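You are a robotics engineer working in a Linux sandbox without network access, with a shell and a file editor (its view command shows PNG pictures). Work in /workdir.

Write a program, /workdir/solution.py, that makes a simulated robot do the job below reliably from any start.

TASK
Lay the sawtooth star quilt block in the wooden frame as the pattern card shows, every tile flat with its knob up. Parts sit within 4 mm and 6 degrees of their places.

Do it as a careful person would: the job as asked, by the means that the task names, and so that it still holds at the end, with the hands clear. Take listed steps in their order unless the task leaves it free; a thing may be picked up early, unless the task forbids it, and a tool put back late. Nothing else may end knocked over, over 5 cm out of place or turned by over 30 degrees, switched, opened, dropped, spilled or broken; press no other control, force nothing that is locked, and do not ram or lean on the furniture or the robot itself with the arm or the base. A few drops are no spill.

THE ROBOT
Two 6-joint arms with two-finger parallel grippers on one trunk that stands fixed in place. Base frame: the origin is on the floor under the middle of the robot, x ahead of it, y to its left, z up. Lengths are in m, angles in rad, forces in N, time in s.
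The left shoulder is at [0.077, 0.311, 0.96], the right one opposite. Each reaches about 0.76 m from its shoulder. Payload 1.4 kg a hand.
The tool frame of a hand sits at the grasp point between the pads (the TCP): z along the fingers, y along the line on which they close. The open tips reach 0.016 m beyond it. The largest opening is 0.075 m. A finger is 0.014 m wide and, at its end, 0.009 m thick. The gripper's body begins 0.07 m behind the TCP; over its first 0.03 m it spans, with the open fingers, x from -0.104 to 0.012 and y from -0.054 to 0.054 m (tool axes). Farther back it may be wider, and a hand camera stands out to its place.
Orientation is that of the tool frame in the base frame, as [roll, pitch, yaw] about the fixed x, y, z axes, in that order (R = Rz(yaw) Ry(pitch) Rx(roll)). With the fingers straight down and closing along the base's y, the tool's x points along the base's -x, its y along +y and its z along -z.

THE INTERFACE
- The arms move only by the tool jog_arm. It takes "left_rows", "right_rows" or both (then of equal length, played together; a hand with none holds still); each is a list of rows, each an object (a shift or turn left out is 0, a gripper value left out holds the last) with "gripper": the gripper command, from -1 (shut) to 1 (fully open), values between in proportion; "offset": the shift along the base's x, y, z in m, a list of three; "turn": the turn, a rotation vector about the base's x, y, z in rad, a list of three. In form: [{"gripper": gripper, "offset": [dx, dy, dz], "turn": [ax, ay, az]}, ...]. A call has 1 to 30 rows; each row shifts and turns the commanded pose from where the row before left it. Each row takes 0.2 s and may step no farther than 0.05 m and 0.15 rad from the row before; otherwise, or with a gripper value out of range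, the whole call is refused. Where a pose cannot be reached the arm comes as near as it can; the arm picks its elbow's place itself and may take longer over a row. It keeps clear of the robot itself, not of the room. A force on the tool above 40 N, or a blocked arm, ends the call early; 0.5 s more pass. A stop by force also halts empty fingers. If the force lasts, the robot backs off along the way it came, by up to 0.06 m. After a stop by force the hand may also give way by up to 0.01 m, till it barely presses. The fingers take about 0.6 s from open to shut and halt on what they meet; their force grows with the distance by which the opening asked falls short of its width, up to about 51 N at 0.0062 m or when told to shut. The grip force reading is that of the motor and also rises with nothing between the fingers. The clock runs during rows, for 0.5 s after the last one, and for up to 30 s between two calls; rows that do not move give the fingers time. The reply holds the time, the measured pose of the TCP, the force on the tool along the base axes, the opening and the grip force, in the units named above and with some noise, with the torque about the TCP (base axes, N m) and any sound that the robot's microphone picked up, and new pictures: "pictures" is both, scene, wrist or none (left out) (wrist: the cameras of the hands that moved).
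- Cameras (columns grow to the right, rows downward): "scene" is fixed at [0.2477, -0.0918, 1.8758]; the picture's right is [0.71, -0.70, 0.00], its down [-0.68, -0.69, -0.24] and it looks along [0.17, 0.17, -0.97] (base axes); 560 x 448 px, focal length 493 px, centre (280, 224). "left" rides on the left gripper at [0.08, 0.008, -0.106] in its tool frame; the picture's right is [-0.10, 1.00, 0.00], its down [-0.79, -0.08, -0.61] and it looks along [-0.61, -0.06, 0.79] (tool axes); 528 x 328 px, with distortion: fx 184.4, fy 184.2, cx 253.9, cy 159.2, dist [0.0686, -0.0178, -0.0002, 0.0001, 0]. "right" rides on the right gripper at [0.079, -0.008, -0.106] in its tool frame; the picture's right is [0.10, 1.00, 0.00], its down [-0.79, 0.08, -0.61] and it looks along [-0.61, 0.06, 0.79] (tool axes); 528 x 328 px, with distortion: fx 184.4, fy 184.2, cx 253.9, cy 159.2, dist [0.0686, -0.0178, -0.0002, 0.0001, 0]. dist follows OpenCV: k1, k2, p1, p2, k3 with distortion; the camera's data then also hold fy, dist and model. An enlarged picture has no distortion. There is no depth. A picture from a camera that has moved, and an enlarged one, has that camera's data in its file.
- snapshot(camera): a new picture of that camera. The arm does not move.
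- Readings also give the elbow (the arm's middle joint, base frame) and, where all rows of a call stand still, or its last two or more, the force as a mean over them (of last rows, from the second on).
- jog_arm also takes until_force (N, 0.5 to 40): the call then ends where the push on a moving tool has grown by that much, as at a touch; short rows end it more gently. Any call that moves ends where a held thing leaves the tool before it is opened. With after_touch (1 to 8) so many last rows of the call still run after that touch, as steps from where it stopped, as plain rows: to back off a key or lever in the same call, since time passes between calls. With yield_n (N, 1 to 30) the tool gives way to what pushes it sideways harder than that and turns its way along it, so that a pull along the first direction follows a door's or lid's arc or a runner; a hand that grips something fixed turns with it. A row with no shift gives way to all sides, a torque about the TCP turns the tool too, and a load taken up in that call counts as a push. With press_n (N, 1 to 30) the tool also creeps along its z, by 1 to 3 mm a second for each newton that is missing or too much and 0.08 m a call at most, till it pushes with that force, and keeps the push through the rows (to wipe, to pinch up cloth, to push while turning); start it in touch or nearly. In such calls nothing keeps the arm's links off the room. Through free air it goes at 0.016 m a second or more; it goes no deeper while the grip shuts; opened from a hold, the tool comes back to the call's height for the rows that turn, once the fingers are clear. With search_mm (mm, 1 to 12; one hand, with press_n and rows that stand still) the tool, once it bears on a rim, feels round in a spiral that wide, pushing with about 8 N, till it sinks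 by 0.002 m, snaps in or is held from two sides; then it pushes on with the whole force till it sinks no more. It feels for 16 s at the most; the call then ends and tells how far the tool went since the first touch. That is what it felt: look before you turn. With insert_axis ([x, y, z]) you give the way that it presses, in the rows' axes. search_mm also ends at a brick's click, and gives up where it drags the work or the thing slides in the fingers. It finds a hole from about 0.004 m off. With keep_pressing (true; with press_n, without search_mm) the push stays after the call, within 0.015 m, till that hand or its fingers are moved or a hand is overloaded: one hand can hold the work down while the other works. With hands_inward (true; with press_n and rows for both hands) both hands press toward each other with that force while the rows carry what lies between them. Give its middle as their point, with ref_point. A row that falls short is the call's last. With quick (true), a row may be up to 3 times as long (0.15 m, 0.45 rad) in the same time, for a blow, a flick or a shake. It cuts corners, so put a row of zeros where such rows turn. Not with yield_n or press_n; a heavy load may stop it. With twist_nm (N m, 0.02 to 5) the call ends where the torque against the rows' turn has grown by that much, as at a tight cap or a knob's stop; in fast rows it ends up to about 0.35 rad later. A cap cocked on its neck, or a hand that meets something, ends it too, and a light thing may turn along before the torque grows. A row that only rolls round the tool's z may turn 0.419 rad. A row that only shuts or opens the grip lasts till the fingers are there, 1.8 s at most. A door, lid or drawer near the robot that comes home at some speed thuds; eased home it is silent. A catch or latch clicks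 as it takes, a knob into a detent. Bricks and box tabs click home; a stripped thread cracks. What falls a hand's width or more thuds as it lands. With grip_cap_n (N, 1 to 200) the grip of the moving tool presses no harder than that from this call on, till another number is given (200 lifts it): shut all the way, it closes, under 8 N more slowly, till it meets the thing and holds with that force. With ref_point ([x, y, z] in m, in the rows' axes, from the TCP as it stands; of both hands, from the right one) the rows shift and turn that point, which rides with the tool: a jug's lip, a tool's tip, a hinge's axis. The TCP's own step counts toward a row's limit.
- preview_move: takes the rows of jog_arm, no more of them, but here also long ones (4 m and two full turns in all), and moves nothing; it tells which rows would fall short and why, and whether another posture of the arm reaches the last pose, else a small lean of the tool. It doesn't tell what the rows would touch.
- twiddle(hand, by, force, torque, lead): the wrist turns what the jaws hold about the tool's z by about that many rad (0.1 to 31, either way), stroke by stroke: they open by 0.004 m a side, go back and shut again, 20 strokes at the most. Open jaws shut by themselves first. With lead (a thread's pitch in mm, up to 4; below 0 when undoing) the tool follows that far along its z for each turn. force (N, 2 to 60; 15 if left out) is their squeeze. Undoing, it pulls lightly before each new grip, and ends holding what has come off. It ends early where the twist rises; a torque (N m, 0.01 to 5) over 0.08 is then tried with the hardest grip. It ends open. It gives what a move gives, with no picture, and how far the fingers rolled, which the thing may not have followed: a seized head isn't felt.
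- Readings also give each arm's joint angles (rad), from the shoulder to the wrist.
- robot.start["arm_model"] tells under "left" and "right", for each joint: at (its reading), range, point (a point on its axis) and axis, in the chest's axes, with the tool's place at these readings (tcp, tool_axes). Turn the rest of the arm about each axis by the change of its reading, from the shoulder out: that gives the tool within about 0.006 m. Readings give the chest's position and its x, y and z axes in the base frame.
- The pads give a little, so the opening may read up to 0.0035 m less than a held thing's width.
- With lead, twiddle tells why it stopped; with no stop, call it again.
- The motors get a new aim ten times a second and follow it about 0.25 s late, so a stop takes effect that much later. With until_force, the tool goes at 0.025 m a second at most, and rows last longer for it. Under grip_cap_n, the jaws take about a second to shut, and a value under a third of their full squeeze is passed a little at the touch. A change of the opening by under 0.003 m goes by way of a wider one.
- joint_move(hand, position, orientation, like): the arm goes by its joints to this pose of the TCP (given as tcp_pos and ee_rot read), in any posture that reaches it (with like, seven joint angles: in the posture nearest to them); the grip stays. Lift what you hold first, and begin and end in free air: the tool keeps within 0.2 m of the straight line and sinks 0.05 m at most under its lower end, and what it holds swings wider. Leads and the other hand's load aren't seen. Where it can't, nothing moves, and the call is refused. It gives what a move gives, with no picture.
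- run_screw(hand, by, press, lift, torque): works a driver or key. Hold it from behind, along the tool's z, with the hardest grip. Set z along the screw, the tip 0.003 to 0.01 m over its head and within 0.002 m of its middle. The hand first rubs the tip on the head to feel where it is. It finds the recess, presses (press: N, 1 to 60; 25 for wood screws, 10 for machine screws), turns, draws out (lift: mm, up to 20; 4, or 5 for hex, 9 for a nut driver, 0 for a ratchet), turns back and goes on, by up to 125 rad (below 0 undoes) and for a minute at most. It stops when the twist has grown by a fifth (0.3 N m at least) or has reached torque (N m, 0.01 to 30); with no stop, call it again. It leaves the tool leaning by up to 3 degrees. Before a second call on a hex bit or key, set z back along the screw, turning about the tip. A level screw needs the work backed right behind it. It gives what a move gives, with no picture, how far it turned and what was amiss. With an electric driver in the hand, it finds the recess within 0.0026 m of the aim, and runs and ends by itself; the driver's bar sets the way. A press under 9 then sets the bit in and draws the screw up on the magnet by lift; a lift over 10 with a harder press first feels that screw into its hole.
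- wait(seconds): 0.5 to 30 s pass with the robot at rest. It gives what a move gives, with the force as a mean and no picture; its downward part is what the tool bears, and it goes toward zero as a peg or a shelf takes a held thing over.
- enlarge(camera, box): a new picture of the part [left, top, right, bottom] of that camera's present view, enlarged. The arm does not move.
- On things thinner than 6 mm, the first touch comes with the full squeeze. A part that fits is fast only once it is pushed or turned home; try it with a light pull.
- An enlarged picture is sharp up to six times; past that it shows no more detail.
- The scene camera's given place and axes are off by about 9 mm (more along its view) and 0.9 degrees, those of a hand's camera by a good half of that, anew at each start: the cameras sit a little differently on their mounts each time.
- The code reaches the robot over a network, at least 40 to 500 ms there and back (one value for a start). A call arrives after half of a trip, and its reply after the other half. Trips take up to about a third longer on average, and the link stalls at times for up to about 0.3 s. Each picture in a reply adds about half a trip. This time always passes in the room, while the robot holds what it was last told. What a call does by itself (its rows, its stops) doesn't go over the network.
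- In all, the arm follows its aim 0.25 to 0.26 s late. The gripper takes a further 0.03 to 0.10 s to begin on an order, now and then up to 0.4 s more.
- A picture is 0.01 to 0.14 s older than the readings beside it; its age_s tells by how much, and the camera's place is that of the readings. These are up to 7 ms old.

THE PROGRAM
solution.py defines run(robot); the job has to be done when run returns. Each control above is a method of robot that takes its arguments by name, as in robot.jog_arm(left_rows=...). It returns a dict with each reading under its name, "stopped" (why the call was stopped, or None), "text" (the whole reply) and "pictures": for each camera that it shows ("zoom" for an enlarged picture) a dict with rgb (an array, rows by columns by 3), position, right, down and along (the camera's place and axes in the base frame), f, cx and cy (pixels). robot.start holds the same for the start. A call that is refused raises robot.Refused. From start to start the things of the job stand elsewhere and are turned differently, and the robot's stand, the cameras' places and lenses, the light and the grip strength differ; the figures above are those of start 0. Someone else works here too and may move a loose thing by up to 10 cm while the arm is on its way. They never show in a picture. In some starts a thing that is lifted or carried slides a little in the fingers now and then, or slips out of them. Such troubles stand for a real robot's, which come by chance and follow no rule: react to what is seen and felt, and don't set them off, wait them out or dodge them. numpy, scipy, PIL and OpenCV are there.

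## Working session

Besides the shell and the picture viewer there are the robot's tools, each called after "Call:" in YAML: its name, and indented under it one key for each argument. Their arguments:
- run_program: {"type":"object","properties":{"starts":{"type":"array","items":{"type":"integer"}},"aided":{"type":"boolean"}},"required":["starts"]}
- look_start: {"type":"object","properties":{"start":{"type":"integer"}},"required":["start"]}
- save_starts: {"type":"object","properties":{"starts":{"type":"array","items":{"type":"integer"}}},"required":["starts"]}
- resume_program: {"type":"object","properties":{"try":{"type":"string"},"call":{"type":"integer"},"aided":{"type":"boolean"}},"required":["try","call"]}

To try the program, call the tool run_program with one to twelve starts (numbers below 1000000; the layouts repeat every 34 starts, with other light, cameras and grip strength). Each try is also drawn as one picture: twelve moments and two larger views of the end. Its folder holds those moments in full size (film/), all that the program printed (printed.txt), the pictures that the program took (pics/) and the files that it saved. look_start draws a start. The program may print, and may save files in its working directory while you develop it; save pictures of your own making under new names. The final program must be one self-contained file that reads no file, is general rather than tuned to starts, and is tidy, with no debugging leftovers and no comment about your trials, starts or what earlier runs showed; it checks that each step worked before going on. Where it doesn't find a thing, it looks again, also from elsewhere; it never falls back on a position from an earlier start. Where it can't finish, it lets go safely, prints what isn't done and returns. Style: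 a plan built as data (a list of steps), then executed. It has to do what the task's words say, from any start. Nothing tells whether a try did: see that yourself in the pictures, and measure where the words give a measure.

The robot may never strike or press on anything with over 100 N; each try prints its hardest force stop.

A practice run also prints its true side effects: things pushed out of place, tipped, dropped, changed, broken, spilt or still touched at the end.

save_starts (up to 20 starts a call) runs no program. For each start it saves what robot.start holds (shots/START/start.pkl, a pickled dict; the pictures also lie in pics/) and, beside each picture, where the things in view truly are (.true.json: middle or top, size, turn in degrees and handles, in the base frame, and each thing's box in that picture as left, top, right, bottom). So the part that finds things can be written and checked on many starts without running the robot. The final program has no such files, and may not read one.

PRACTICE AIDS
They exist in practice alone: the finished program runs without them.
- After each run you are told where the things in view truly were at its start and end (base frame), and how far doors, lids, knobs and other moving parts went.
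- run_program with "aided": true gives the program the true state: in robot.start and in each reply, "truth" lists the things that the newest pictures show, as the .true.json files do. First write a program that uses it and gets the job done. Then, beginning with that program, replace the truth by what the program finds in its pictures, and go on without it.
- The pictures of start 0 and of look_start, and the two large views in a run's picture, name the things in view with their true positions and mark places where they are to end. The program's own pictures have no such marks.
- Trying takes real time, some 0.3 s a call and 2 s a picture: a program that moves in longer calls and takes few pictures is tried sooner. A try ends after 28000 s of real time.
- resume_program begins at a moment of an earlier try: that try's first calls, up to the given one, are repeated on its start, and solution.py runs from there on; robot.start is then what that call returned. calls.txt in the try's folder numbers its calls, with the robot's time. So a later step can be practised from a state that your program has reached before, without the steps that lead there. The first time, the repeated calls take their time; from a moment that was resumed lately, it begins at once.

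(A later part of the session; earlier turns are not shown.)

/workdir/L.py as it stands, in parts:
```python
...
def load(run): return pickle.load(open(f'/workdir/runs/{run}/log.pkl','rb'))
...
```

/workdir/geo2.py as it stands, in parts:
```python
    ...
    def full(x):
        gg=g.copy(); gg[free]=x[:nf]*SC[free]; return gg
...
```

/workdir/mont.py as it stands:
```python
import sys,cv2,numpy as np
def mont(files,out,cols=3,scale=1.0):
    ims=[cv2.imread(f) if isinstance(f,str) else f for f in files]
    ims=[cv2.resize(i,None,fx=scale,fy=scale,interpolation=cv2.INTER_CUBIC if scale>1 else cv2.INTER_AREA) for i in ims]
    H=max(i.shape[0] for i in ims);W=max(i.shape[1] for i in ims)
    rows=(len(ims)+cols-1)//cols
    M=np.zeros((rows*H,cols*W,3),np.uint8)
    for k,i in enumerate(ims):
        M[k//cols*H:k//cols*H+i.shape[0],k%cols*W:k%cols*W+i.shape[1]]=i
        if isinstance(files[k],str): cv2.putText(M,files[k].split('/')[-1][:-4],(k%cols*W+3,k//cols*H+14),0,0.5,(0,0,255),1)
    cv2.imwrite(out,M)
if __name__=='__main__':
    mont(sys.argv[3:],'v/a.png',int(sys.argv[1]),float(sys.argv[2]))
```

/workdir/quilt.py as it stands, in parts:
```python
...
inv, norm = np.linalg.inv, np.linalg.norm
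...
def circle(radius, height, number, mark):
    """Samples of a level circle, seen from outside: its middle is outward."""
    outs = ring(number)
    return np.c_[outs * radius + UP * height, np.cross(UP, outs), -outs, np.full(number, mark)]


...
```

Call:
run_program:
  starts: [6,8,10,12,13,31]

```text
start 6: the program ran to its end; ended at 1636 s after 925 calls; force stops 0; side effects: none; picture: runs/024_start6/film.png
truly, at the start (base frame, m): quilt block frame middle [0.42, -0.19, 0.755], turned -90.0 degrees; square tile middle [0.421, -0.019, 0.76], turned 96.0 degrees; square tile middle [0.331, -0.368, 0.76], turned 160.0 degrees; square tile middle [0.617, 0.196, 0.752], turned -132.0 degrees; square tile middle [0.477, -0.505, 0.76], turned 95.0 degrees; large triangle tile middle [0.398, 0.163, 0.757], turned 2.0 degrees; large triangle tile middle [0.416, -0.362, 0.76], turned 94.0 degrees; large triangle tile middle [0.598, 0.04, 0.76], turned -62.0 degrees; large triangle tile middle [0.507, -0.395, 0.76], turned -62.0 degrees; small triangle tile middle [0.294, 0.054, 0.76], turned -43.0 degrees; small triangle tile middle [0.656, -0.423, 0.752], turned 90.0 degrees; small triangle tile middle [0.436, 0.064, 0.76], turned 37.0 degrees; small triangle tile middle [0.343, -0.571, 0.752], turned 57.0 degrees; small triangle tile middle [0.396, -0.461, 0.76], turned -19.0 degrees; small triangle tile middle [0.609, -0.215, 0.759], turned 13.0 degrees; small triangle tile middle [0.59, -0.119, 0.76], turned 131.0 degrees
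truly, at the end (base frame, m): quilt block frame middle [0.441, -0.17, 0.755], turned -90.0 degrees; square tile middle [0.373, -0.102, 0.766], turned 90.0 degrees; square tile middle [0.509, -0.101, 0.766], turned -180.0 degrees; square tile middle [0.51, -0.237, 0.766], turned 90.0 degrees; square tile middle [0.373, -0.236, 0.766], turned -180.0 degrees; large triangle tile middle [0.373, -0.17, 0.766], turned -89.0 degrees; large triangle tile middle [0.51, -0.168, 0.766], turned 90.0 degrees; large triangle tile middle [0.439, -0.237, 0.766], turned 1.0 degrees; large triangle tile middle [0.439, -0.103, 0.766], turned 179.0 degrees; small triangle tile middle [0.465, -0.102, 0.766], turned 180.0 degrees; small triangle tile middle [0.417, -0.236, 0.766], turned 0.0 degrees; small triangle tile middle [0.373, -0.146, 0.766], turned -90.0 degrees; small triangle tile middle [0.508, -0.193, 0.766], turned 91.0 degrees; small triangle tile middle [0.509, -0.145, 0.766], turned 89.0 degrees; small triangle tile middle [0.466, -0.237, 0.766], turned -1.0 degrees; small triangle tile middle [0.417, -0.103, 0.766], turned -180.0 degrees
Trying again: the blue tile cannot be lined up.
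The block is laid.

start 8: the program ran to its end; ended at 1087 s after 826 calls; force stops 0; side effects: none; picture: runs/024_start8/film.png
truly, at the start (base frame, m): quilt block frame middle [0.42, -0.09, 0.755], turned -90.0 degrees; square tile middle [0.325, 0.075, 0.76], turned -82.0 degrees; square tile middle [0.518, -0.403, 0.76], turned -126.0 degrees; square tile middle [0.618, 0.218, 0.757], turned -71.0 degrees; square tile middle [0.271, -0.262, 0.758], turned 76.0 degrees; large triangle tile middle [0.528, 0.086, 0.76], turned -112.0 degrees; large triangle tile middle [0.267, -0.35, 0.757], turned 101.0 degrees; large triangle tile middle [0.275, 0.162, 0.76], turned 117.0 degrees; large triangle tile middle [0.629, -0.393, 0.752], turned -89.0 degrees; small triangle tile middle [0.515, 0.273, 0.757], turned 49.0 degrees; small triangle tile middle [0.442, -0.288, 0.76], turned -44.0 degrees; small triangle tile middle [0.627, -0.048, 0.752], turned 9.0 degrees; small triangle tile middle [0.661, -0.29, 0.752], turned -60.0 degrees; small triangle tile middle [0.362, -0.468, 0.752], turned -120.0 degrees; small triangle tile middle [0.396, 0.076, 0.76], turned 154.0 degrees; small triangle tile middle [0.581, -0.166, 0.76], turned 47.0 degrees
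truly, at the end (base frame, m): quilt block frame middle [0.419, -0.088, 0.755], turned -90.0 degrees; square tile middle [0.351, -0.02, 0.766], turned -90.0 degrees; square tile middle [0.487, -0.021, 0.766], turned -90.0 degrees; square tile middle [0.487, -0.157, 0.766], turned -90.0 degrees; square tile middle [0.351, -0.156, 0.766], turned 0.0 degrees; large triangle tile middle [0.352, -0.088, 0.766], turned -90.0 degrees; large triangle tile middle [0.487, -0.088, 0.766], turned 90.0 degrees; large triangle tile middle [0.421, -0.02, 0.766], turned 180.0 degrees; large triangle tile middle [0.419, -0.156, 0.766], turned 0.0 degrees; small triangle tile middle [0.443, -0.022, 0.766], turned 180.0 degrees; small triangle tile middle [0.486, -0.111, 0.766], turned 90.0 degrees; small triangle tile middle [0.395, -0.155, 0.766], turned 0.0 degrees; small triangle tile middle [0.352, -0.064, 0.766], turned -90.0 degrees; small triangle tile middle [0.487, -0.065, 0.766], turned 89.0 degrees; small triangle tile middle [0.396, -0.02, 0.766], turned -179.0 degrees; small triangle tile middle [0.352, -0.111, 0.766], turned -89.0 degrees
Trying again: a yellow tile does not lie right.
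The block is laid.

start 10: the program ran to its end; ended at 1355 s after 970 calls; force stops 0; side effects: none; picture: runs/024_start10/film.png
truly, at the start (base frame, m): quilt block frame middle [0.409, -0.044, 0.755], turned -94.0 degrees; square tile middle [0.3, 0.145, 0.76], turned 112.0 degrees; square tile middle [0.525, -0.392, 0.758], turned 158.0 degrees; square tile middle [0.686, 0.136, 0.752], turned 83.0 degrees; square tile middle [0.408, -0.305, 0.76], turned 161.0 degrees; large triangle tile middle [0.553, 0.144, 0.76], turned -148.0 degrees; large triangle tile middle [0.311, -0.373, 0.76], turned -149.0 degrees; large triangle tile middle [0.522, 0.276, 0.76], turned 111.0 degrees; large triangle tile middle [0.601, -0.23, 0.76], turned -153.0 degrees; small triangle tile middle [0.426, 0.317, 0.756], turned -83.0 degrees; small triangle tile middle [0.413, -0.222, 0.76], turned -128.0 degrees; small triangle tile middle [0.645, 0.32, 0.752], turned 42.0 degrees; small triangle tile middle [0.6, -0.11, 0.76], turned 21.0 degrees; small triangle tile middle [0.503, -0.237, 0.76], turned -157.0 degrees; small triangle tile middle [0.349, 0.341, 0.752], turned 144.0 degrees; small triangle tile middle [0.659, -0.024, 0.752], turned -42.0 degrees
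truly, at the end (base frame, m): quilt block frame middle [0.409, -0.043, 0.755], turned -94.0 degrees; square tile middle [0.337, -0.107, 0.766], turned 86.0 degrees; square tile middle [0.346, 0.03, 0.766], turned -94.0 degrees; square tile middle [0.473, -0.116, 0.766], turned 86.0 degrees; square tile middle [0.482, 0.02, 0.766], turned 176.0 degrees; large triangle tile middle [0.415, 0.024, 0.766], turned 176.0 degrees; large triangle tile middle [0.478, -0.047, 0.766], turned 86.0 degrees; large triangle tile middle [0.343, -0.037, 0.766], turned -94.0 degrees; large triangle tile middle [0.406, -0.111, 0.766], turned -4.0 degrees; small triangle tile middle [0.438, 0.021, 0.766], turned 176.0 degrees; small triangle tile middle [0.475, -0.072, 0.766], turned 86.0 degrees; small triangle tile middle [0.345, -0.015, 0.766], turned -94.0 degrees; small triangle tile middle [0.381, -0.108, 0.766], turned -4.0 degrees; small triangle tile middle [0.478, -0.024, 0.766], turned 84.0 degrees; small triangle tile middle [0.391, 0.026, 0.766], turned 175.0 degrees; small triangle tile middle [0.341, -0.062, 0.766], turned -93.0 degrees
Trying again: the red tile has slid in the fingers.
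Trying again: a yellow tile does not lie right.
Trying again: a yellow tile does not lie right.
Trying again: the blue tile has slid in the fingers.
The block is laid.

start 12: the program ran to its end; ended at 1596 s after 892 calls; force stops 0; side effects: none; picture: runs/024_start12/film.png
truly, at the start (base frame, m): quilt block frame middle [0.41, -0.091, 0.755], turned -91.0 degrees; square tile middle [0.287, 0.099, 0.76], turned -166.0 degrees; square tile middle [0.626, -0.303, 0.752], turned 56.0 degrees; square tile middle [0.584, 0.266, 0.757], turned -48.0 degrees; square tile middle [0.655, -0.035, 0.752], turned 135.0 degrees; large triangle tile middle [0.65, 0.115, 0.752], turned 96.0 degrees; large triangle tile middle [0.297, -0.418, 0.76], turned -103.0 degrees; large triangle tile middle [0.545, 0.076, 0.76], turned 85.0 degrees; large triangle tile middle [0.589, -0.119, 0.76], turned -163.0 degrees; small triangle tile middle [0.337, 0.254, 0.76], turned -90.0 degrees; small triangle tile middle [0.639, -0.212, 0.752], turned -92.0 degrees; small triangle tile middle [0.504, 0.254, 0.76], turned -105.0 degrees; small triangle tile middle [0.482, -0.454, 0.752], turned 128.0 degrees; small triangle tile middle [0.41, -0.338, 0.76], turned -80.0 degrees; small triangle tile middle [0.41, 0.089, 0.76], turned -91.0 degrees; small triangle tile middle [0.49, -0.284, 0.76], turned -99.0 degrees
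truly, at the end (base frame, m): quilt block frame middle [0.41, -0.091, 0.755], turned -91.0 degrees; square tile middle [0.479, -0.025, 0.766], turned 179.0 degrees; square tile middle [0.34, -0.158, 0.766], turned 89.0 degrees; square tile middle [0.343, -0.021, 0.766], turned -91.0 degrees; square tile middle [0.476, -0.161, 0.766], turned 179.0 degrees; large triangle tile middle [0.408, -0.159, 0.766], turned -1.0 degrees; large triangle tile middle [0.477, -0.092, 0.766], turned 88.0 degrees; large triangle tile middle [0.411, -0.024, 0.766], turned 179.0 degrees; large triangle tile middle [0.341, -0.091, 0.766], turned -92.0 degrees; small triangle tile middle [0.344, -0.065, 0.766], turned -91.0 degrees; small triangle tile middle [0.384, -0.157, 0.766], turned -1.0 degrees; small triangle tile middle [0.435, -0.025, 0.766], turned 179.0 degrees; small triangle tile middle [0.476, -0.115, 0.766], turned 87.0 degrees; small triangle tile middle [0.478, -0.069, 0.766], turned 88.0 degrees; small triangle tile middle [0.342, -0.113, 0.766], turned -91.0 degrees; small triangle tile middle [0.388, -0.024, 0.766], turned 179.0 degrees
Trying again: a yellow tile does not lie right.
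Trying again: the yellow tile has slid in the fingers.
Trying again: the fingers missed the knob of a blue tile.
Trying again: a yellow tile does not lie right.
The block is laid.

start 13: the program ran to its end; ended at 2628 s after 1622 calls; force stops 0; side effects: none; picture: runs/024_start13/film.png
truly, at the start (base frame, m): quilt block frame middle [0.52, -0.09, 0.755], turned -90.0 degrees; square tile middle [0.372, 0.064, 0.758], turned -103.0 degrees; square tile middle [0.54, -0.454, 0.756], turned -51.0 degrees; square tile middle [0.547, 0.14, 0.76], turned -50.0 degrees; square tile middle [0.689, -0.201, 0.76], turned 165.0 degrees; large triangle tile middle [0.72, -0.014, 0.756], turned 94.0 degrees; large triangle tile middle [0.622, -0.387, 0.76], turned -79.0 degrees; large triangle tile middle [0.38, 0.28, 0.755], turned 51.0 degrees; large triangle tile middle [0.766, -0.283, 0.752], turned -108.0 degrees; small triangle tile middle [0.742, 0.141, 0.752], turned -87.0 degrees; small triangle tile middle [0.51, -0.262, 0.76], turned 10.0 degrees; small triangle tile middle [0.529, 0.067, 0.76], turned -61.0 degrees; small triangle tile middle [0.516, -0.344, 0.76], turned -92.0 degrees; small triangle tile middle [0.419, -0.267, 0.76], turned 93.0 degrees; small triangle tile middle [0.684, -0.108, 0.76], turned -86.0 degrees; small triangle tile middle [0.453, -0.422, 0.76], turned 22.0 degrees
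truly, at the end (base frame, m): quilt block frame middle [0.52, -0.09, 0.755], turned -91.0 degrees; square tile middle [0.589, -0.023, 0.766], turned 179.0 degrees; square tile middle [0.453, -0.022, 0.766], turned -1.0 degrees; square tile middle [0.587, -0.159, 0.766], turned -91.0 degrees; square tile middle [0.451, -0.157, 0.766], turned 179.0 degrees; large triangle tile middle [0.723, -0.208, 0.752], turned 84.0 degrees; large triangle tile middle [0.621, -0.387, 0.76], turned -79.0 degrees; large triangle tile middle [0.38, 0.283, 0.754], turned 50.0 degrees; large triangle tile middle [0.735, -0.284, 0.752], turned -104.0 degrees; small triangle tile middle [0.421, -0.281, 0.76], turned -89.0 degrees; small triangle tile middle [0.591, -0.113, 0.766], turned 83.0 degrees; small triangle tile middle [0.543, -0.024, 0.766], turned 180.0 degrees; small triangle tile middle [0.512, 0.064, 0.767], turned 102.0 degrees; small triangle tile middle [0.501, -0.02, 0.766], turned -175.0 degrees; small triangle tile middle [0.452, -0.113, 0.766], turned -91.0 degrees; small triangle tile middle [0.595, -0.071, 0.766], turned 103.0 degrees
Trying again: the yellow tile cannot be lined up.
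Trying again: the yellow tile cannot be lined up.
Trying again: the yellow tile has slid in the fingers.
Trying again: the yellow tile cannot be lined up.
Trying again: the yellow tile cannot be lined up.
Trying again: the yellow tile has slid in the fingers.
Trying again: the yellow tile cannot be lined up.
Trying again: the yellow tile has slid in the fingers.
Trying again: the yellow tile has slid in the fingers.
Trying again: the fingers missed the knob of a yellow tile.
Trying again: the fingers missed the knob of a yellow tile.
Trying again: the fingers missed the knob of a yellow tile.
Trying again: a yellow tile is not where it was.
Trying again: the yellow tile cannot be lined up.
Trying again: the fingers missed the knob of a yellow tile.
Trying again: the yellow tile cannot be lined up.
Not laid: green square, green square, green square, green square, red small, red small, red small, red small, yellow small, yellow small, yellow small, yellow small, blue large, blue large, blue large, blue large.

start 31: the program ran to its end; ended at 1386 s after 922 calls; force stops 0; side effects: none; picture: runs/024_start31/film.png
truly, at the start (base frame, m): quilt block frame middle [0.52, -0.19, 0.755], turned -90.0 degrees; square tile middle [0.391, -0.039, 0.76], turned 75.0 degrees; square tile middle [0.757, -0.333, 0.752], turned -71.0 degrees; square tile middle [0.542, 0.198, 0.752], turned -174.0 degrees; square tile middle [0.636, -0.431, 0.76], turned 78.0 degrees; large triangle tile middle [0.412, 0.189, 0.752], turned 7.0 degrees; large triangle tile middle [0.405, -0.473, 0.76], turned 92.0 degrees; large triangle tile middle [0.651, -0.02, 0.76], turned 86.0 degrees; large triangle tile middle [0.537, -0.437, 0.76], turned 159.0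 degrees; small triangle tile middle [0.359, 0.04, 0.755], turned -172.0 degrees; small triangle tile middle [0.75, -0.421, 0.752], turned -61.0 degrees; small triangle tile middle [0.458, -0.003, 0.76], turned -81.0 degrees; small triangle tile middle [0.498, -0.526, 0.76], turned -71.0 degrees; small triangle tile middle [0.415, -0.348, 0.76], turned -80.0 degrees; small triangle tile middle [0.651, 0.103, 0.76], turned -73.0 degrees; small triangle tile middle [0.754, -0.186, 0.752], turned 120.0 degrees
truly, at the end (base frame, m): quilt block frame middle [0.519, -0.19, 0.755], turned -90.0 degrees; square tile middle [0.588, -0.122, 0.766], turned 90.0 degrees; square tile middle [0.588, -0.258, 0.766], turned -90.0 degrees; square tile middle [0.451, -0.256, 0.766], turned 90.0 degrees; square tile middle [0.451, -0.122, 0.766], turned 90.0 degrees; large triangle tile middle [0.451, -0.19, 0.766], turned -90.0 degrees; large triangle tile middle [0.586, -0.19, 0.766], turned 90.0 degrees; large triangle tile middle [0.52, -0.258, 0.766], turned 0.0 degrees; large triangle tile middle [0.519, -0.123, 0.766], turned -180.0 degrees; small triangle tile middle [0.587, -0.213, 0.766], turned 89.0 degrees; small triangle tile middle [0.495, -0.256, 0.766], turned 0.0 degrees; small triangle tile middle [0.543, -0.123, 0.766], turned 180.0 degrees; small triangle tile middle [0.452, -0.166, 0.766], turned -90.0 degrees; small triangle tile middle [0.587, -0.167, 0.766], turned 89.0 degrees; small triangle tile middle [0.544, -0.257, 0.766], turned 0.0 degrees; small triangle tile middle [0.495, -0.122, 0.766], turned 179.0 degrees
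Trying again: the red tile has left the fingers.
Trying again: the red tile has slid in the fingers.
Trying again: the blue tile has left the fingers.
Trying again: the blue tile cannot be lined up.
The block is laid.
```

```bash
cd /workdir && cat sh.py seg.py t57.py t20.py | head -90; python3 t57.py 024_start13 | cut -c1-200; grep -n TROUBLE runs/024_start13/dbg.txt | cut -c1-120
```

```text
import sys,re
for run in sys.argv[1:]:
    print('==',run); cur=''
    for l in open(f'/workdir/runs/{run}/dbg.txt'):
        w=l.split()
        if len(w)<3: continue
        nums=lambda s:[float(x) for x in re.findall(r'-?\d+\.?\d*(?:e-?\d+)?',s)]
        k=w[2]; rest=' '.join(w[3:])
        if k=='shove':
            if cur: print(cur)
            n=nums(rest[:rest.index('{')]); cur='%s %s %s (%.0f %.0f %.0f) way%s %s %s'%(w[0],w[1],w[3][:2],*n,w[-3],w[-2][0],w[-1][:3])
        elif k=='grasp': n=nums(rest); cur+=' lean%.0f'%n[1]
        elif k=='stroke': n=nums(rest); cur+=' [%.0f %.0f %.0f]'%tuple(n[:3]); q=n[3]
        elif k=='SHOVED': n=nums(rest); print(cur,'q%.2f r%.0f>%.0f d(%.0f %.0f %.0f) rot(%.0f %.0f %.0f)'%(q,n[1],n[2],*n[6:9],*[x/17.5 for x in n[3:6]])); cur=''
        elif k=='choose':
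            if cur: print(cur)
            n=nums(rest[rest.rindex('['):]); cur='%s %s PICK %s (%.0f %.0f %.0f)'%(w[0],w[1],re.findall(r'(\S+ (?:left|right) \w\w)',rest)[0],*n)
        elif k=='pick': n=nums(rest); cur+=' %s%.1f[%.0f %.0f %.0f]'%(w[4][0],n[0],*n[4:7])
        elif k=='TROUBLE': print(cur,'!!',rest); cur=''
    print(cur)
import sys,re
run,t0,t1=sys.argv[1],float(sys.argv[2]),float(sys.argv[3]); skip=sys.argv[4] if len(sys.argv)>4 else '^$'
for l in open(f'/workdir/runs/{run}/dbg.txt'):
    w=l.split()
    try: t=float(w[0])
    except: continue
    if t0<=t<=t1 and not re.search(skip,w[2]):
        l=re.sub(r' sd .*','',l); l=re.sub(r'-?\d+\.\d+',lambda m:f'{float(m.group()):.2f}' if abs(float(m.group()))<2 else f'{float(m.group()):.1f}',l)
        print(re.sub(r'\s+',' ',l).replace('[ ','[').replace(' ]',']').strip())
import re,sys,glob
for run in sys.argv[1:]:
    print('==',run); cur=None
    for l in open(f'runs/{run}/dbg.txt'):
        w=l.replace('[',' ').replace(']',' ').split()
        if len(w)<3: continue
        if w[2]=='choose': col=w[-4]; arm=w[-5][0]
        if w[2]=='destination' and w[3]=='True': cur=dict(t=float(w[0]),q=w[-6:],n=0,s=0,col=col,arm=arm,p=w[4:6])
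        elif cur and w[2]=='insert': cur['n']+=1
        elif cur and w[2]=='sunk': cur['s']+=1
        elif cur and w[2] in('laid','TROUBLE','choose'):
            print(' %4.0f %s%s q2 %.2f q3 %.1f q4 %.1f q5 %.1f n%d s%d %.0fs'%(cur['t'],cur['col'][0],cur['arm'],*map(float,cur['q'][2:]),cur['n'],cur['s'],float(w[0])-cur['t']),'' if w[2]=='laid' else ' '.join(w[2:])[:60].replace('TROUBLE the ','!')); cur=None
from L import *
import sys
ims=[];logs={}
for a in sys.argv[3:]:
    run,i=a.split(':'); run=run if '_' in run else '009_start'+run
    if run not in logs: logs[run]=load(run)
    ims.append(cv2.resize(img(logs[run]['views'][int(i)],a),None,fx=float(sys.argv[2]),fy=float(sys.argv[2]),interpolation=cv2.INTER_CUBIC))
mont(ims,'v/a.png',int(sys.argv[1]),1)
== 024_start13
  611 gr q2 1.05 q3 0.4 q4 0.0 q5 0.0 n3 s1 23s 
  672 gr q2 1.40 q3 0.6 q4 -0.0 q5 0.1 n3 s1 22s 
  730 gr q2 1.79 q3 0.4 q4 0.0 q5 -0.1 n3 s1 21s 
  802 gr q2 1.29 q3 0.4 q4 -0.0 q5 0.1 n3 s1 19s 
  859 rr q2 1.28 q3 0.3 q4 0.1 q5 -0.0 n3 s1 22s 
  938 rr q2 1.26 q3 0.6 q4 0.1 q5 -0.2 n4 s1 32s 
 1021 rr q2 1.67 q3 0.5 q4 -0.1 q5 0.2 n3 s1 22s 
 1096 rr q2 1.32 q3 0.5 q4 0.2 q5 -0.4 n3 s1 24s 
 1166 yr q2 1.30 q3 0.4 q4 0.1 q5 -0.1 n9 s0 70s !yellow tile cannot be lined up
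 1258 yr q2 1.32 q3 0.3 q4 -0.1 q5 0.1 n9 s0 77s !yellow tile cannot be lined up
 1358 yr q2 1.34 q3 0.3 q4 -0.0 q5 0.1 n8 s0 58s !yellow tile has slid in the fingers
 1439 yr q2 1.33 q3 0.3 q4 -0.1 q5 0.1 n9 s0 78s !yellow tile cannot be lined up
 1556 yr q2 1.50 q3 0.1 q4 -0.1 q5 0.1 n9 s0 78s !yellow tile cannot be lined up
 1664 yr q2 1.41 q3 0.3 q4 -0.1 q5 0.1 n3 s0 22s !yellow tile has slid in the fingers
 1710 yr q2 1.36 q3 0.3 q4 -0.1 q5 0.1 n9 s0 71s !yellow tile cannot be lined up
 1804 yr q2 1.35 q3 0.3 q4 -0.1 q5 0.1 n7 s0 60s !yellow tile has slid in the fingers
 1901 yr q2 1.46 q3 0.2 q4 -0.1 q5 0.1 n3 s1 22s 
 1995 yr q2 1.38 q3 0.3 q4 -0.1 q5 0.2 n2 s0 13s !yellow tile has slid in the fingers
 2210 yr q2 1.27 q3 0.4 q4 -0.3 q5 0.6 n3 s1 24s 
 2300 yr q2 1.54 q3 0.5 q4 -0.1 q5 0.4 n9 s0 77s !yellow tile cannot be lined up
 2533 yr q2 1.55 q3 0.5 q4 -0.3 q5 0.8 n9 s0 80s !yellow tile cannot be lined up
758:1235.1 v242 TROUBLE the yellow tile cannot be lined up
808:1335.3 v257 TROUBLE the yellow tile cannot be lined up
857:1416.3 v272 TROUBLE the yellow tile has slid in the fingers
907:1516.7 v287 TROUBLE the yellow tile cannot be lined up
965:1633.9 v304 TROUBLE the yellow tile cannot be lined up
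1003:1686.2 v315 TROUBLE the yellow tile has slid in the fingers
1053:1780.9 v330 TROUBLE the yellow tile cannot be lined up
1099:1863.2 v344 TROUBLE the yellow tile has slid in the fingers
1196:2007.9 v373 TROUBLE the yellow tile has slid in the fingers
1225:2047.5 v380 TROUBLE the fingers missed the knob of a yellow tile
1241:2080.8 v386 TROUBLE the fingers missed the knob of a yellow tile
1255:2111.3 v391 TROUBLE the fingers missed the knob of a yellow tile
1267:2159.8 v406 TROUBLE a yellow tile is not where it was
1376:2377.2 v440 TROUBLE the yellow tile cannot be lined up
1431:2456.3 v455 TROUBLE the fingers missed the knob of a yellow tile
1504:2612.2 v478 TROUBLE the yellow tile cannot be lined up
```

View /workdir/runs/024_start13/film.png

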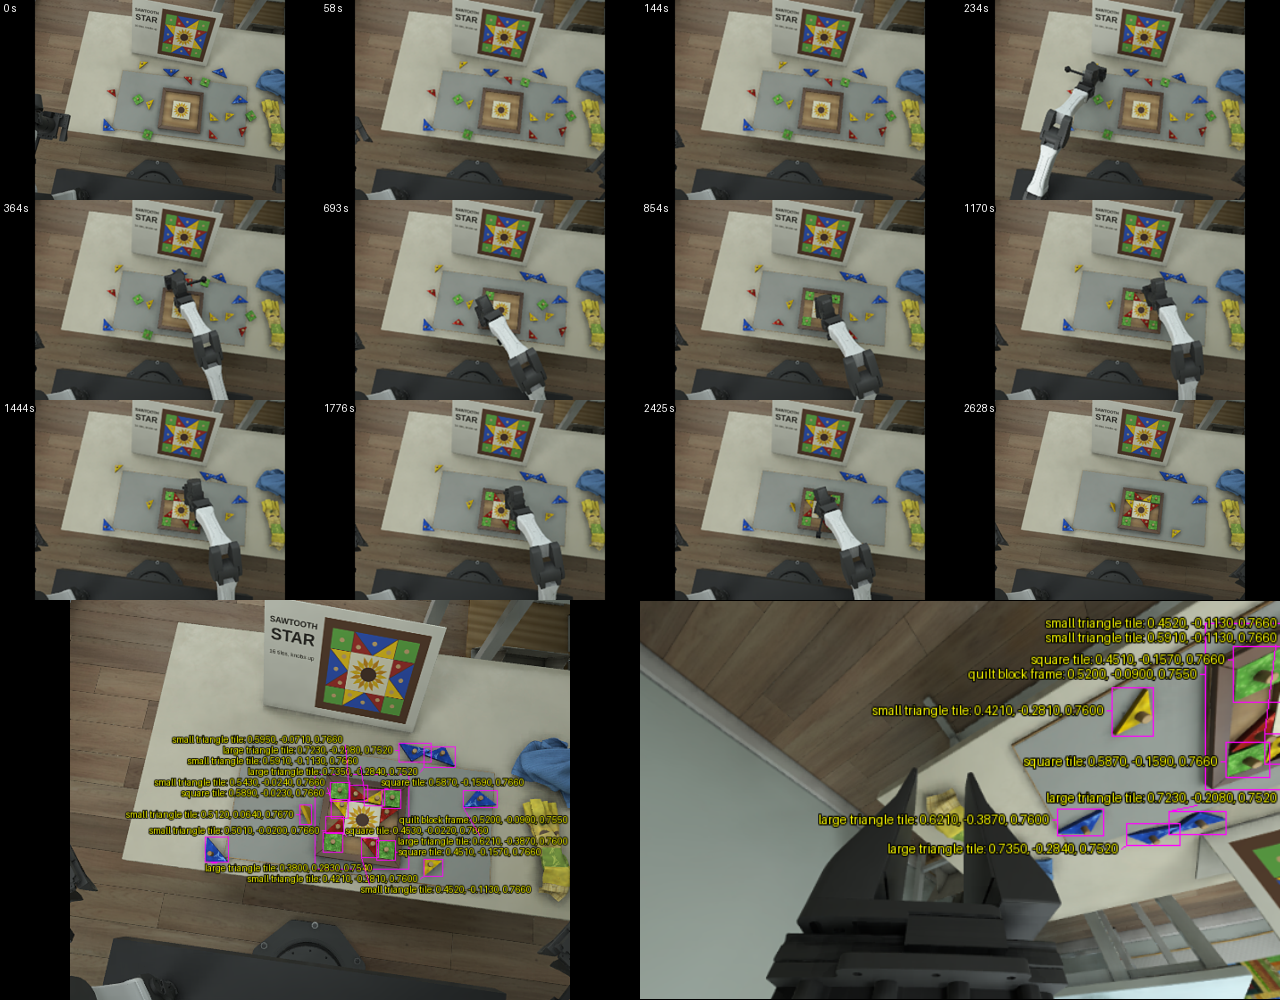

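```bash
cd /workdir && python3 seg.py 024_start13 1150 1340 '^(frame)$' | cut -c1-170
```

```text
1151.2 v229 tile yellow 0.63 140 [26.4 -8.2 6.2 -0.28 0.25 2.7]
1151.2 v229 plate 0.64 140 [-24.4 6.9 -2.1 0.56 0.34 -1.05]
1151.2 v229 choose yellow [58.3 -32.2] 0.83 right yellow [513.7 -93.1 762.3]
1155.2 v230 tile yellow 0.64 95 [4.5 -8.8 1.27 -0.56 -1.52 1.]
1155.2 v230 plate 0.66 141 [-8.2 9.9 -3.3 1.05 0.29 -0.79]
1155.2 v230 grasp right 0.84 30.0 [0.45 0.76 1.60 0.27 -0.10 0.20]
1158.3 v231 tile yellow 0.70 84 [2.6 -25.9 -11.6 -1.14 -0.34 -0.93]
1158.3 v231 plate 0.65 131 [-5.3 26.3 10.0 0.96 0.31 -0.60]
1158.3 v231 pick error False 2.9 [-3.6 -1.49 -2.5] [2.7 -0.59 -4.1]
1160.8 v232 tile yellow 0.73 122 [-4.2 11.8 3.0 -1.52 0.16 1.99]
1160.8 v232 plate 0.70 122 [8.0 -12.7 -3.2 1.46 0.50 -0.87]
1160.8 v232 pick error False 0.75 [0.93 2.5 0.79] [1.24 0.29 0.66]
1160.8 v232 unsqueezed [-0.80 0. 0.46 -0. 0.31 -0.]
1163.1 v233 held 0.60 116 [-0.52 0. -0.89 -0.27 0.08 0.16] 0.01
1165.6 v233 destination True [576.7 -123.7 752.6] [0.31 0.94 1.30 0.39 0.10 -0.14]
1165.6 v233 entry [0.38 0.88] 1.48
1167.7 v234 held 0.73 113 [0.08 0. 0.13 0.11 -0.10 -0.06] 0.01
1167.7 v234 insert h 25.5 25.1 off [24.3 -41.3 29.7 8.6 7.0 0.] room -7.4
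1170.1 v235 held 0.75 114 [1.49 0.01 2.5 0.01 0.13 -0.01] 0.01
1170.1 v235 insert h 7.6 7.5 off [3.3 -3.3 1.48 4.0 1.77 0.] room -2.6
1177.7 v236 held 0.71 114 [0.23 -0. 0.38 0.10 0.07 -0.06] 0.01
1177.7 v236 insert h 0.54 0.15 off [-12.8 16.9 -8.0 3.9 -0.82 0.] room -2.7
1187.3 v237 held 0.71 113 [-0.72 -0.01 -1.12 0.01 -0.05 -0.01] 0.01
1187.3 v237 insert h 0.58 -0.16 off [-15.4 41.5 4.9 1.76 0.46 0.] room -0.33
1196.5 v238 held 0.71 113 [0.54 0.01 0.81 0.03 -0. -0.02] 0.01
1196.5 v238 insert h 1.17 0.14 off [-20.6 57.5 6.3 0.83 0.39 0.] room 0.60
1205.8 v239 held 0.78 113 [-0.19 -0.01 -0.27 0.03 -0.01 -0.02] 0.01
1205.8 v239 insert h 4.2 2.9 off [-23.7 72.0 2.3 -0.02 0.49 0.] room 1.36
1208.5 v240 held 0.74 114 [-0.25 -0. -0.41 0.06 -0.01 -0.03] 0.01
1208.5 v240 insert h 8.9 8.6 off [-0.27 2.8 -1.46 2.2 1.14 0.] room -0.74
1216.2 v241 held 0.71 114 [0.23 0. 0.38 0.09 0.03 -0.05] 0.01
1216.2 v241 insert h 0.44 0.06 off [-8.6 20.3 4.4 2.0 0.92 0.] room -0.59
1225.8 v242 held 0.75 113 [-1.74 -0.03 -2.7 0.02 -0.12 -0.01] 0.01
1225.8 v242 insert h 1.12 0.24 off [-18.3 47.9 -3.9 2.5 0.79 0.] room -1.16
1235.1 v242 TROUBLE the yellow tile cannot be lined up
1241.6 v243 set down [-0.03 6.4 5.9 -4.8 -0.55 0.94]
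1245.0 v244 tile yellow 0.69 141 [11.8 -8.6 -0.41 -1.20 -0.75 2.6]
1245.0 v244 plate 0.69 141 [-10.8 6.9 -1.36 1.14 0.63 -1.03]
1245.0 v244 choose yellow [58.3 -32.2] 0.82 right yellow [513.9 -93.6 762.6]
1248.2 v245 tile yellow 0.69 140 [0.37 -7.5 -6.8 -0.72 -1.44 0.75]
1248.2 v245 plate 0.68 140 [-2.1 8.2 2.7 0.74 0.25 -0.60]
1248.2 v245 grasp right 0.83 30.0 [0.45 0.75 1.60 0.27 -0.10 0.21]
1250.9 v246 tile yellow 0.73 123 [11.7 -11.6 -1.08 -1.58 -0.23 -0.96]
1250.9 v246 plate 0.67 123 [-13.9 13.3 3.7 1.31 0.28 -0.67]
1250.9 v246 pick error False 3.1 [-1.14 2.3 0.67] [3.4 0.70 -4.2]
1253.4 v247 tile yellow 0.70 115 [1.85 5.1 8.8 -0.42 0.28 1.13]
1253.4 v247 plate 0.69 115 [0.61 -5.9 -0.98 0.54 0.13 -0.25]
1253.4 v247 pick error False 0.97 [-1.87 13.0 6.5] [1.01 0.36 1.28]
1253.4 v247 unsqueezed [1.53 -0. -0.91 -0. 0.32 -0.]
1255.6 v248 held 0.56 114 [1.97 -0. 3.3 0.36 0.08 -0.21] 0.01
1258.1 v248 destination True [576.5 -123.8 752.6] [0.34 0.93 1.32 0.35 -0.05 0.11]
1258.1 v248 entry [0.38 0.88] 1.48
1260.2 v249 held 0.72 112 [-1.37 -0.02 -2.3 -0.09 -0.16 0.05] 0.01
1260.2 v249 insert h 22.4 22.2 off [20.0 -37.2 13.7 9.6 8.3 0.] room -8.2
1262.8 v250 held 0.78 112 [0.85 -0. 1.38 -0.07 0.07 0.04] 0.01
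1262.8 v250 insert h 12.2 11.9 off [3.8 -3.0 -0.05 1.80 1.06 0.] room -0.32
1270.2 v251 held 0.82 112 [1.59 -0.01 2.6 -0.05 0.16 0.03] 0.01
1270.2 v251 insert h 0.26 -0.06 off [-7.0 17.4 -7.5 3.1 -0.08 0.] room -1.83
1279.4 v252 held 0.77 112 [2.5 -0.02 3.7 -0.13 0.06 0.08] 0.01
1279.4 v252 insert h 1.50 0.53 off [-18.5 53.6 5.7 0.95 0.29 0.] room 0.48
1288.5 v253 held 0.78 112 [1.91 -0.01 2.7 -0.12 0.03 0.07] 0.01
1288.5 v253 insert h 1.09 -0.12 off [-21.4 70.5 3.1 2.7 1.40 0.] room -1.18
1298.0 v254 held 0.79 111 [-1.99 0.03 -2.8 -0.21 -0.07 0.13] 0.01
1298.0 v254 insert h 0.07 -1.21 off [-28.7 71.3 -4.3 1.28 -0.31 0.] room 0.07
1307.4 v255 held 0.57 112 [-0.29 0. -0.41 0.03 0.20 -0.02] 0.01
1307.4 v255 insert h -3.3 -4.5 off [-28.2 80.2 -5.8 -0.33 -0.19 0.] room 1.20
1316.9 v256 held 0.56 112 [-0.75 0.01 -1.04 -0.02 0.03 0.01] 0.01
1316.9 v256 insert h -4.4 -5.9 off [-35.3 90.8 0.35 -0.73 0.22 0.] room 0.90
1326.0 v257 held 0.55 112 [-0.37 0.01 -0.51 -0.06 0.05 0.04] 0.01
1326.0 v257 insert h -5.9 -7.4 off [-39.6 92.8 -2.2 -1.36 -0.36 0.] room 0.24
1335.3 v257 TROUBLE the yellow tile cannot be lined up
```

```bash
cd /workdir && cat L.py | head -40; cat debug.py; cat > t63.py <<'E'
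from L import *
import sys
run,t0,t1=sys.argv[1],float(sys.argv[2]),float(sys.argv[3])
g=load(run)
np.set_printoptions(precision=1,suppress=True,linewidth=200)
print(g['pulses'][0].keys())
for p in g['pulses']:
    if t0<=p['t']<=t1: print('%.0f'%p['t'],'q2 %.2f'%p['start'][2],'step',1000*p['step'],'swing',1000*p['swing'],'got',1000*p['got'],'' if p['free'] else 'nf')
E
python3 t63.py 024_start13 1168 1236 | sed 's/  */ /g'
```

```text
"""log helpers"""
import pickle,glob,cv2,numpy as np
import quilt as Q
from quilt import *
from mont import mont
np.set_printoptions(precision=2,suppress=True,linewidth=200)
def load(run): return pickle.load(open(f'/workdir/runs/{run}/log.pkl','rb'))
def mkview(d):
    p=dict(d['picture']); p['rgb']=cv2.imdecode(p['png'],cv2.IMREAD_COLOR)
    v=View(p,d['camera'],d['hand']); v.hidden=v.covering([apply(d['hand'],b) for b in [*finger_bodies(d['width']),PALM]]); v.raw=p['rgb']; return v
def img(d,label=None):
    im=cv2.imdecode(d['picture']['png'],cv2.IMREAD_COLOR)[...,::-1].copy()
    if label is not None: cv2.putText(im,str(label),(4,16),0,0.6,(0,0,255),2)
    return im
def show(log,idx,cols=3,scale=1.0,out='v/a.png'):
    mont([cv2.resize(img(log['views'][i],i),(528,328)) for i in idx],out,cols,scale)
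def draw(v,pose,edges,sc=2,im=None):
    if im is None: im=cv2.resize(v.raw[...,::-1].astype(np.uint8),None,fx=sc,fy=sc,interpolation=cv2.INTER_CUBIC)
    E=edges(apply(inv(pose),v.camera[:3,3]))
    for u,m in zip(v.project(apply(pose,E[:,:3])),E[:,9]): cv2.circle(im,tuple(np.round((u+.5)*sc-.5).astype(int).tolist()),1,[(255,255,0),(255,255,0),(0,255,0),(255,0,255),(0,0,255)][int(m)],-1)
    return im
if __name__=='__main__':
    import sys
    show(load(sys.argv[1]),[int(a) for a in sys.argv[4:]],int(sys.argv[2]),float(sys.argv[3]))
import numpy as np,pickle,cv2
LOG={}; TEXT=[]; CLOCK=[lambda:0]
def fmt(a):
    if isinstance(a,np.ndarray): return np.array2string(a,precision=2,suppress_small=True,max_line_width=300)
    if isinstance(a,(float,np.floating)): return f'{a:.3f}'
    return str(a)
def dbg(*a):
    line=f"{CLOCK[0]():6.1f} v{len(LOG.get('views',[]))-1} "+' '.join(map(fmt,a))
    with open('dbg.txt','a') as f: f.write(line+'\n')
def record(kind,**k):
    if 'picture' in k:
        p=dict(k['picture']); p['png']=cv2.imencode('.jpg',p.pop('rgb'),[cv2.IMWRITE_JPEG_QUALITY,98,cv2.IMWRITE_JPEG_SAMPLING_FACTOR,cv2.IMWRITE_JPEG_SAMPLING_FACTOR_444])[1]; k['picture']=p
    LOG.setdefault(kind,[]).append(k)
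def save(): pickle.dump(LOG,open('log.pkl','wb'))
dict_keys(['side', 'start', 'step', 'swing', 'got', 'free'])Traceback (most recent call last):
  File "/workdir/t63.py", line 8, in <module>
    if t0<=p['t']<=t1: print('%.0f'%p['t'],'q2 %.2f'%p['start'][2],'step',1000*p['step'],'swing',1000*p['swing'],'got',1000*p['got'],'' if p['free'] else 'nf')
           ~^^^^^
KeyError: 't'
```

```bash
cd /workdir && sed -i "s/    LOG.setdefault(kind,\[\]).append(k)/    k['t']=CLOCK[0](); LOG.setdefault(kind,[]).append(k)/" debug.py && cat > t64.py <<'E'
from L import *
import sys
run,v0,n=sys.argv[1],int(sys.argv[2]),int(sys.argv[3])
g=load(run)
np.set_printoptions(precision=1,suppress=True,linewidth=200)
q=g['views'][v0]['q']
i=int(np.argmin([norm((p['start']-q)[1:]) for p in g['pulses']]))
for p in g['pulses'][i:i+n]:
    print('q2 %.2f'%p['start'][2],'step',1000*p['step'],'swing',1000*p['swing'],'got',1000*p['got'],'' if p['free'] else 'nf')
E
python3 t64.py 024_start13 235 30 | sed 's/  */ /g;s/\[ /[/g'
```

```text
q2 1.31 step [0. 8.6 0. -19.8 0. 5.5] swing [0. 55.4 0. -62.4 0. 24.8] got [-2.8 6.5 10.4 -21. -0.1 6.5] 
q2 1.32 step [0. 0. 0. -10.2 0. 0. ] swing [0. 0. 0. -37.1 0. 0. ] got [-2.4 0.1 8.5 -8.5 0.2 -0.4] 
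q2 1.33 step [0. -5.4 0. -10.6 7.9 -5. ] swing [0. -36.4 0. -40.2 53.4 -32.5] got [2. -3.5 10.6 -17.8 10. -1.7] 
q2 1.34 step [0. -6.1 0. -4.2 0. -8.7] swing [0. -37.9 0. -22.1 0. -43.2] got [0.1 -6.6 12. -4.8 2.6 -7.7] 
q2 1.35 step [0. -9.4 0. 0. 0. 0. ] swing [0. -40.6 0. 0. 0. 0. ] got [-2. -10.7 11.4 -2.7 0.3 0.2] nf
q2 1.36 step [0. 0. 0. -25.2 -11.4 3. ] swing [0. 0. 0. -74.6 -63.3 18.7] got [1. 1.2 2.3 -24.5 -11.7 2.7] 
q2 1.37 step [0. 0. 0. -3.6 0. 0. ] swing [0. 0. 0. -21.5 0. 0. ] got [-0.6 -1.4 8. -4.7 -0.5 0.2] 
q2 1.37 step [0. -2.6 0. -8. 0. 2.3] swing [0. -34.5 0. -31.6 0. 17.6] got [0. -3.7 9.9 -10.6 -1.6 3.8] 
q2 1.38 step [0. -2.8 0. -8.7 0. 2.6] swing [0. -34.2 0. -33.4 0. 16.8] got [-1.1 1.8 2.7 -5.4 1.1 1.7] 
q2 1.39 step [0. -9.9 0. 0. 0. 0. ] swing [0. -42.8 0. 0. 0. 0. ] got [0.4 -3.5 4.1 1.4 -0.5 0.2] nf
q2 1.39 step [0. -3.5 0. -14.1 0. -1.5] swing [0. -36.9 0. -50.8 0. -29.9] got [1.5 -5.8 7.9 -18.1 1.1 -1.6] 
q2 1.40 step [0. 0. 0. -5. 0. -2.7] swing [0. 0. 0. -24.1 0. -32.2] got [-0.2 -0.6 2.5 -2. -1.2 -2.7] 
q2 1.40 step [0. 0. 0. -5.9 0. 3. ] swing [0. 0. 0. -30.1 0. 18.4] got [-2.3 -0.9 4.7 -3.6 1.6 0.6] 
q2 1.41 step [0. 0. 0. -7.8 0. 3.2] swing [0. 0. 0. -37.7 0. 21.3] got [1. 1. 3. -8.3 -1.6 3.7] 
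q2 1.41 step [0. -9.3 0. 0. 0. 0. ] swing [0. -41.2 0. 0. 0. 0. ] got [1. -5.1 8.4 -1.2 0.3 -1. ] nf
q2 1.42 step [0. -2.7 0. -12.3 0. 0. ] swing [0. -35.2 0. -48.3 0. 0. ] got [0.7 -2.2 4.9 -9.9 0. 2. ] 
q2 1.42 step [0. 0. 0. -8.3 0. -1.6] swing [0. 0. 0. -41.5 0. -30. ] got [-1.3 0. 8.4 -9.1 2. -2.6] 
q2 1.43 step [0. 6.3 -26. 25. 0. -2.5] swing [0. 54.3 -103.8 108.1 0. -30.7] got [-1. 13.9 -7.1 -0.9 -1.2 -1.4] 
q2 1.42 step [0. -16.5 0. 0. 0. 0. ] swing [0. -48. 0. 0. 0. 0.] got [-0.4 -19.9 10.1 -7.3 0.2 -1.2] 
q2 1.31 step [0. 9.5 0. -11.2 0. 6.2] swing [0. 53.7 0. -47.5 0. 26.9] got [-0.2 10.4 6.5 -12. 0.3 8. ] 
q2 1.32 step [0. -3.5 0. -6.2 0. -2.2] swing [0. -34.6 0. -34.2 0. -31.3] got [-2.2 1.1 6.3 -10.5 -0.4 -3.4] 
q2 1.33 step [0. -7.2 0. -2.6 0. 2.2] swing [0. -40.1 0. -21.1 0. 17. ] got [-1.9 -11.2 16.3 -7.1 0.2 0.3] 
q2 1.34 step [0. -2.7 0. -13.2 0. 2.8] swing [0. -34.2 0. -44.7 0. 20.2] got [-0.2 0.7 3.6 -9.5 -0.3 2. ] 
q2 1.35 step [0. -9.5 0. 0. 0. 0. ] swing [0. -41.9 0. 0. 0. 0. ] got [0.7 -4.7 10.3 -5.6 -0.3 0.6] nf
q2 1.36 step [0. -5.5 0. -15.7 0. 2.5] swing [0. -38.3 0. -54.8 0. 20.5] got [1.3 -4.6 12.3 -15. -0.8 3.4] 
q2 1.37 step [0. -5.7 0. -14.2 3.1 -6.6] swing [0. -38.9 0. -52. 36.7 -38.9] got [1. -6. 10.6 -18.2 4.1 -5.7] 
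q2 1.38 step [0. -3.8 0. -8. 0. -3.5] swing [0. -37. 0. -32.4 0. -33.6] got [-2.6 -9.4 17.5 -14.9 1.9 -2.4] 
q2 1.40 step [0. 0. 0. -12.9 -2.5 0. ] swing [0. 0. 0. -43.9 -37.4 0. ] got [-0.5 -0.5 9.3 -11.9 -0.8 -0.9] 
q2 1.41 step [0. -9.2 0. 0. 0. 0. ] swing [0. -39.4 0. 0. 0. 0. ] got [1.5 -8.8 10.7 -6.3 -1.7 0.8] nf
q2 1.42 step [0. 0. 0. -18.2 0. 4.6] swing [0. 0. 0. -58.4 0. 23.8] got [-0.7 -0.2 3.3 -16.9 2.7 3.2] 
```

```bash
cd /workdir && cat > t65.py <<'E'
from L import *
import sys
import matplotlib; matplotlib.use('Agg'); import matplotlib.pyplot as plt
runs=sys.argv[1:]
fig,ax=plt.subplots(len(runs),2,figsize=(13,2.0*len(runs)),squeeze=False)
for a,run in zip(ax,runs):
    g=load(run)
    P=g['pulses']
    for side,m in (('left','x'),('right','.')):
        for j,c in ((1,'g'),(2,'r'),(3,'b')):
            ii=[i for i,p in enumerate(P) if p['side']==side and p['step'][j]==0]
            a[0].plot(ii,[1000*P[i]['got'][j] for i in ii],m,color=c,ms=4)
            M=g['moves']; ii=[i for i,p in enumerate(M) if p['side']==side]
            a[1].plot(ii,[1000*(M[i]['q']-M[i]['goal'])[j] for i in ii],m,color=c,ms=3)
    a[0].set_ylabel(run[4:]); a[0].set_ylim(-15,20); a[1].set_ylim(-40,40); a[0].grid(); a[1].grid()
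plt.tight_layout(); plt.savefig('v/a.png',dpi=90)
E
python3 -c "import matplotlib" && python3 t65.py 024_start{13,6,8,10,12,31}; grep -h "STOP\|take command" runs/024_start13/dbg.txt | cut -c1-200
```

```text
   0.9 v-1 take command left True
   4.7 v-1 take command right TrueTraceback (most recent call last):
  File "<string>", line 1, in <module>
    import matplotlib
ModuleNotFoundError: No module named 'matplotlib'
```

```bash
cd /workdir && cat > plot.py <<'E'
import cv2,numpy as np
COL={'r':(0,0,230),'g':(0,160,0),'b':(230,60,0),'k':(0,0,0),'m':(200,0,200),'c':(200,200,0)}
def panel(series,xl,yl,w=640,h=170,title='',step=10):
    im=np.full((h,w,3),255,np.uint8)
    X=lambda x:int((x-xl[0])/(xl[1]-xl[0])*(w-1)); Y=lambda y:int((1-(np.clip(y,*yl)-yl[0])/(yl[1]-yl[0]))*(h-1))
    for y in np.arange(np.ceil(yl[0]/step)*step,yl[1],step):
        cv2.line(im,(0,Y(y)),(w,Y(y)),(120,120,120) if y==0 else (220,220,220),1); cv2.putText(im,'%g'%y,(0,Y(y)),0,0.35,(0,0,0),1)
    for xs,ys,c,m in series:
        for x,y in zip(xs,ys):
            if m=='x': cv2.drawMarker(im,(X(x),Y(y)),COL[c],cv2.MARKER_TILTED_CROSS,5)
            else: cv2.circle(im,(X(x),Y(y)),2,COL[c],-1)
    cv2.putText(im,title+' x %g..%g'%tuple(xl),(30,12),0,0.45,(0,0,0),1); cv2.rectangle(im,(0,0),(w-1,h-1),(0,0,0),1)
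    return im
def sheet(rows,out='v/a.png'): cv2.imwrite(out,np.vstack([np.hstack(r) for r in rows]))
E
cat > t65.py <<'E'
from L import *
from plot import *
import sys
rows=[]
for run in sys.argv[1:]:
    g=load(run); P=g['pulses']; M=g['moves']; s0=[];s1=[]
    for side,m in (('left','x'),('right','.')):
        for j,c in ((1,'g'),(3,'b'),(2,'r')):
            ii=[i for i,p in enumerate(P) if p['side']==side and p['step'][j]==0]
            s0.append((ii,[1000*P[i]['got'][j] for i in ii],c,m))
            ii=[i for i,p in enumerate(M) if p['side']==side]
            s1.append((ii,[1000*(M[i]['q']-M[i]['goal'])[j] for i in ii],c,m))
    rows.append([panel(s0,(0,len(P)),(-15,20),title=run+' idle joints in pulses'),panel(s1,(0,len(M)),(-40,40),title='move errors')])
sheet(rows)
E
python3 t65.py 024_start{13,6,8,10,12,31}
```

```text
(no output)
```

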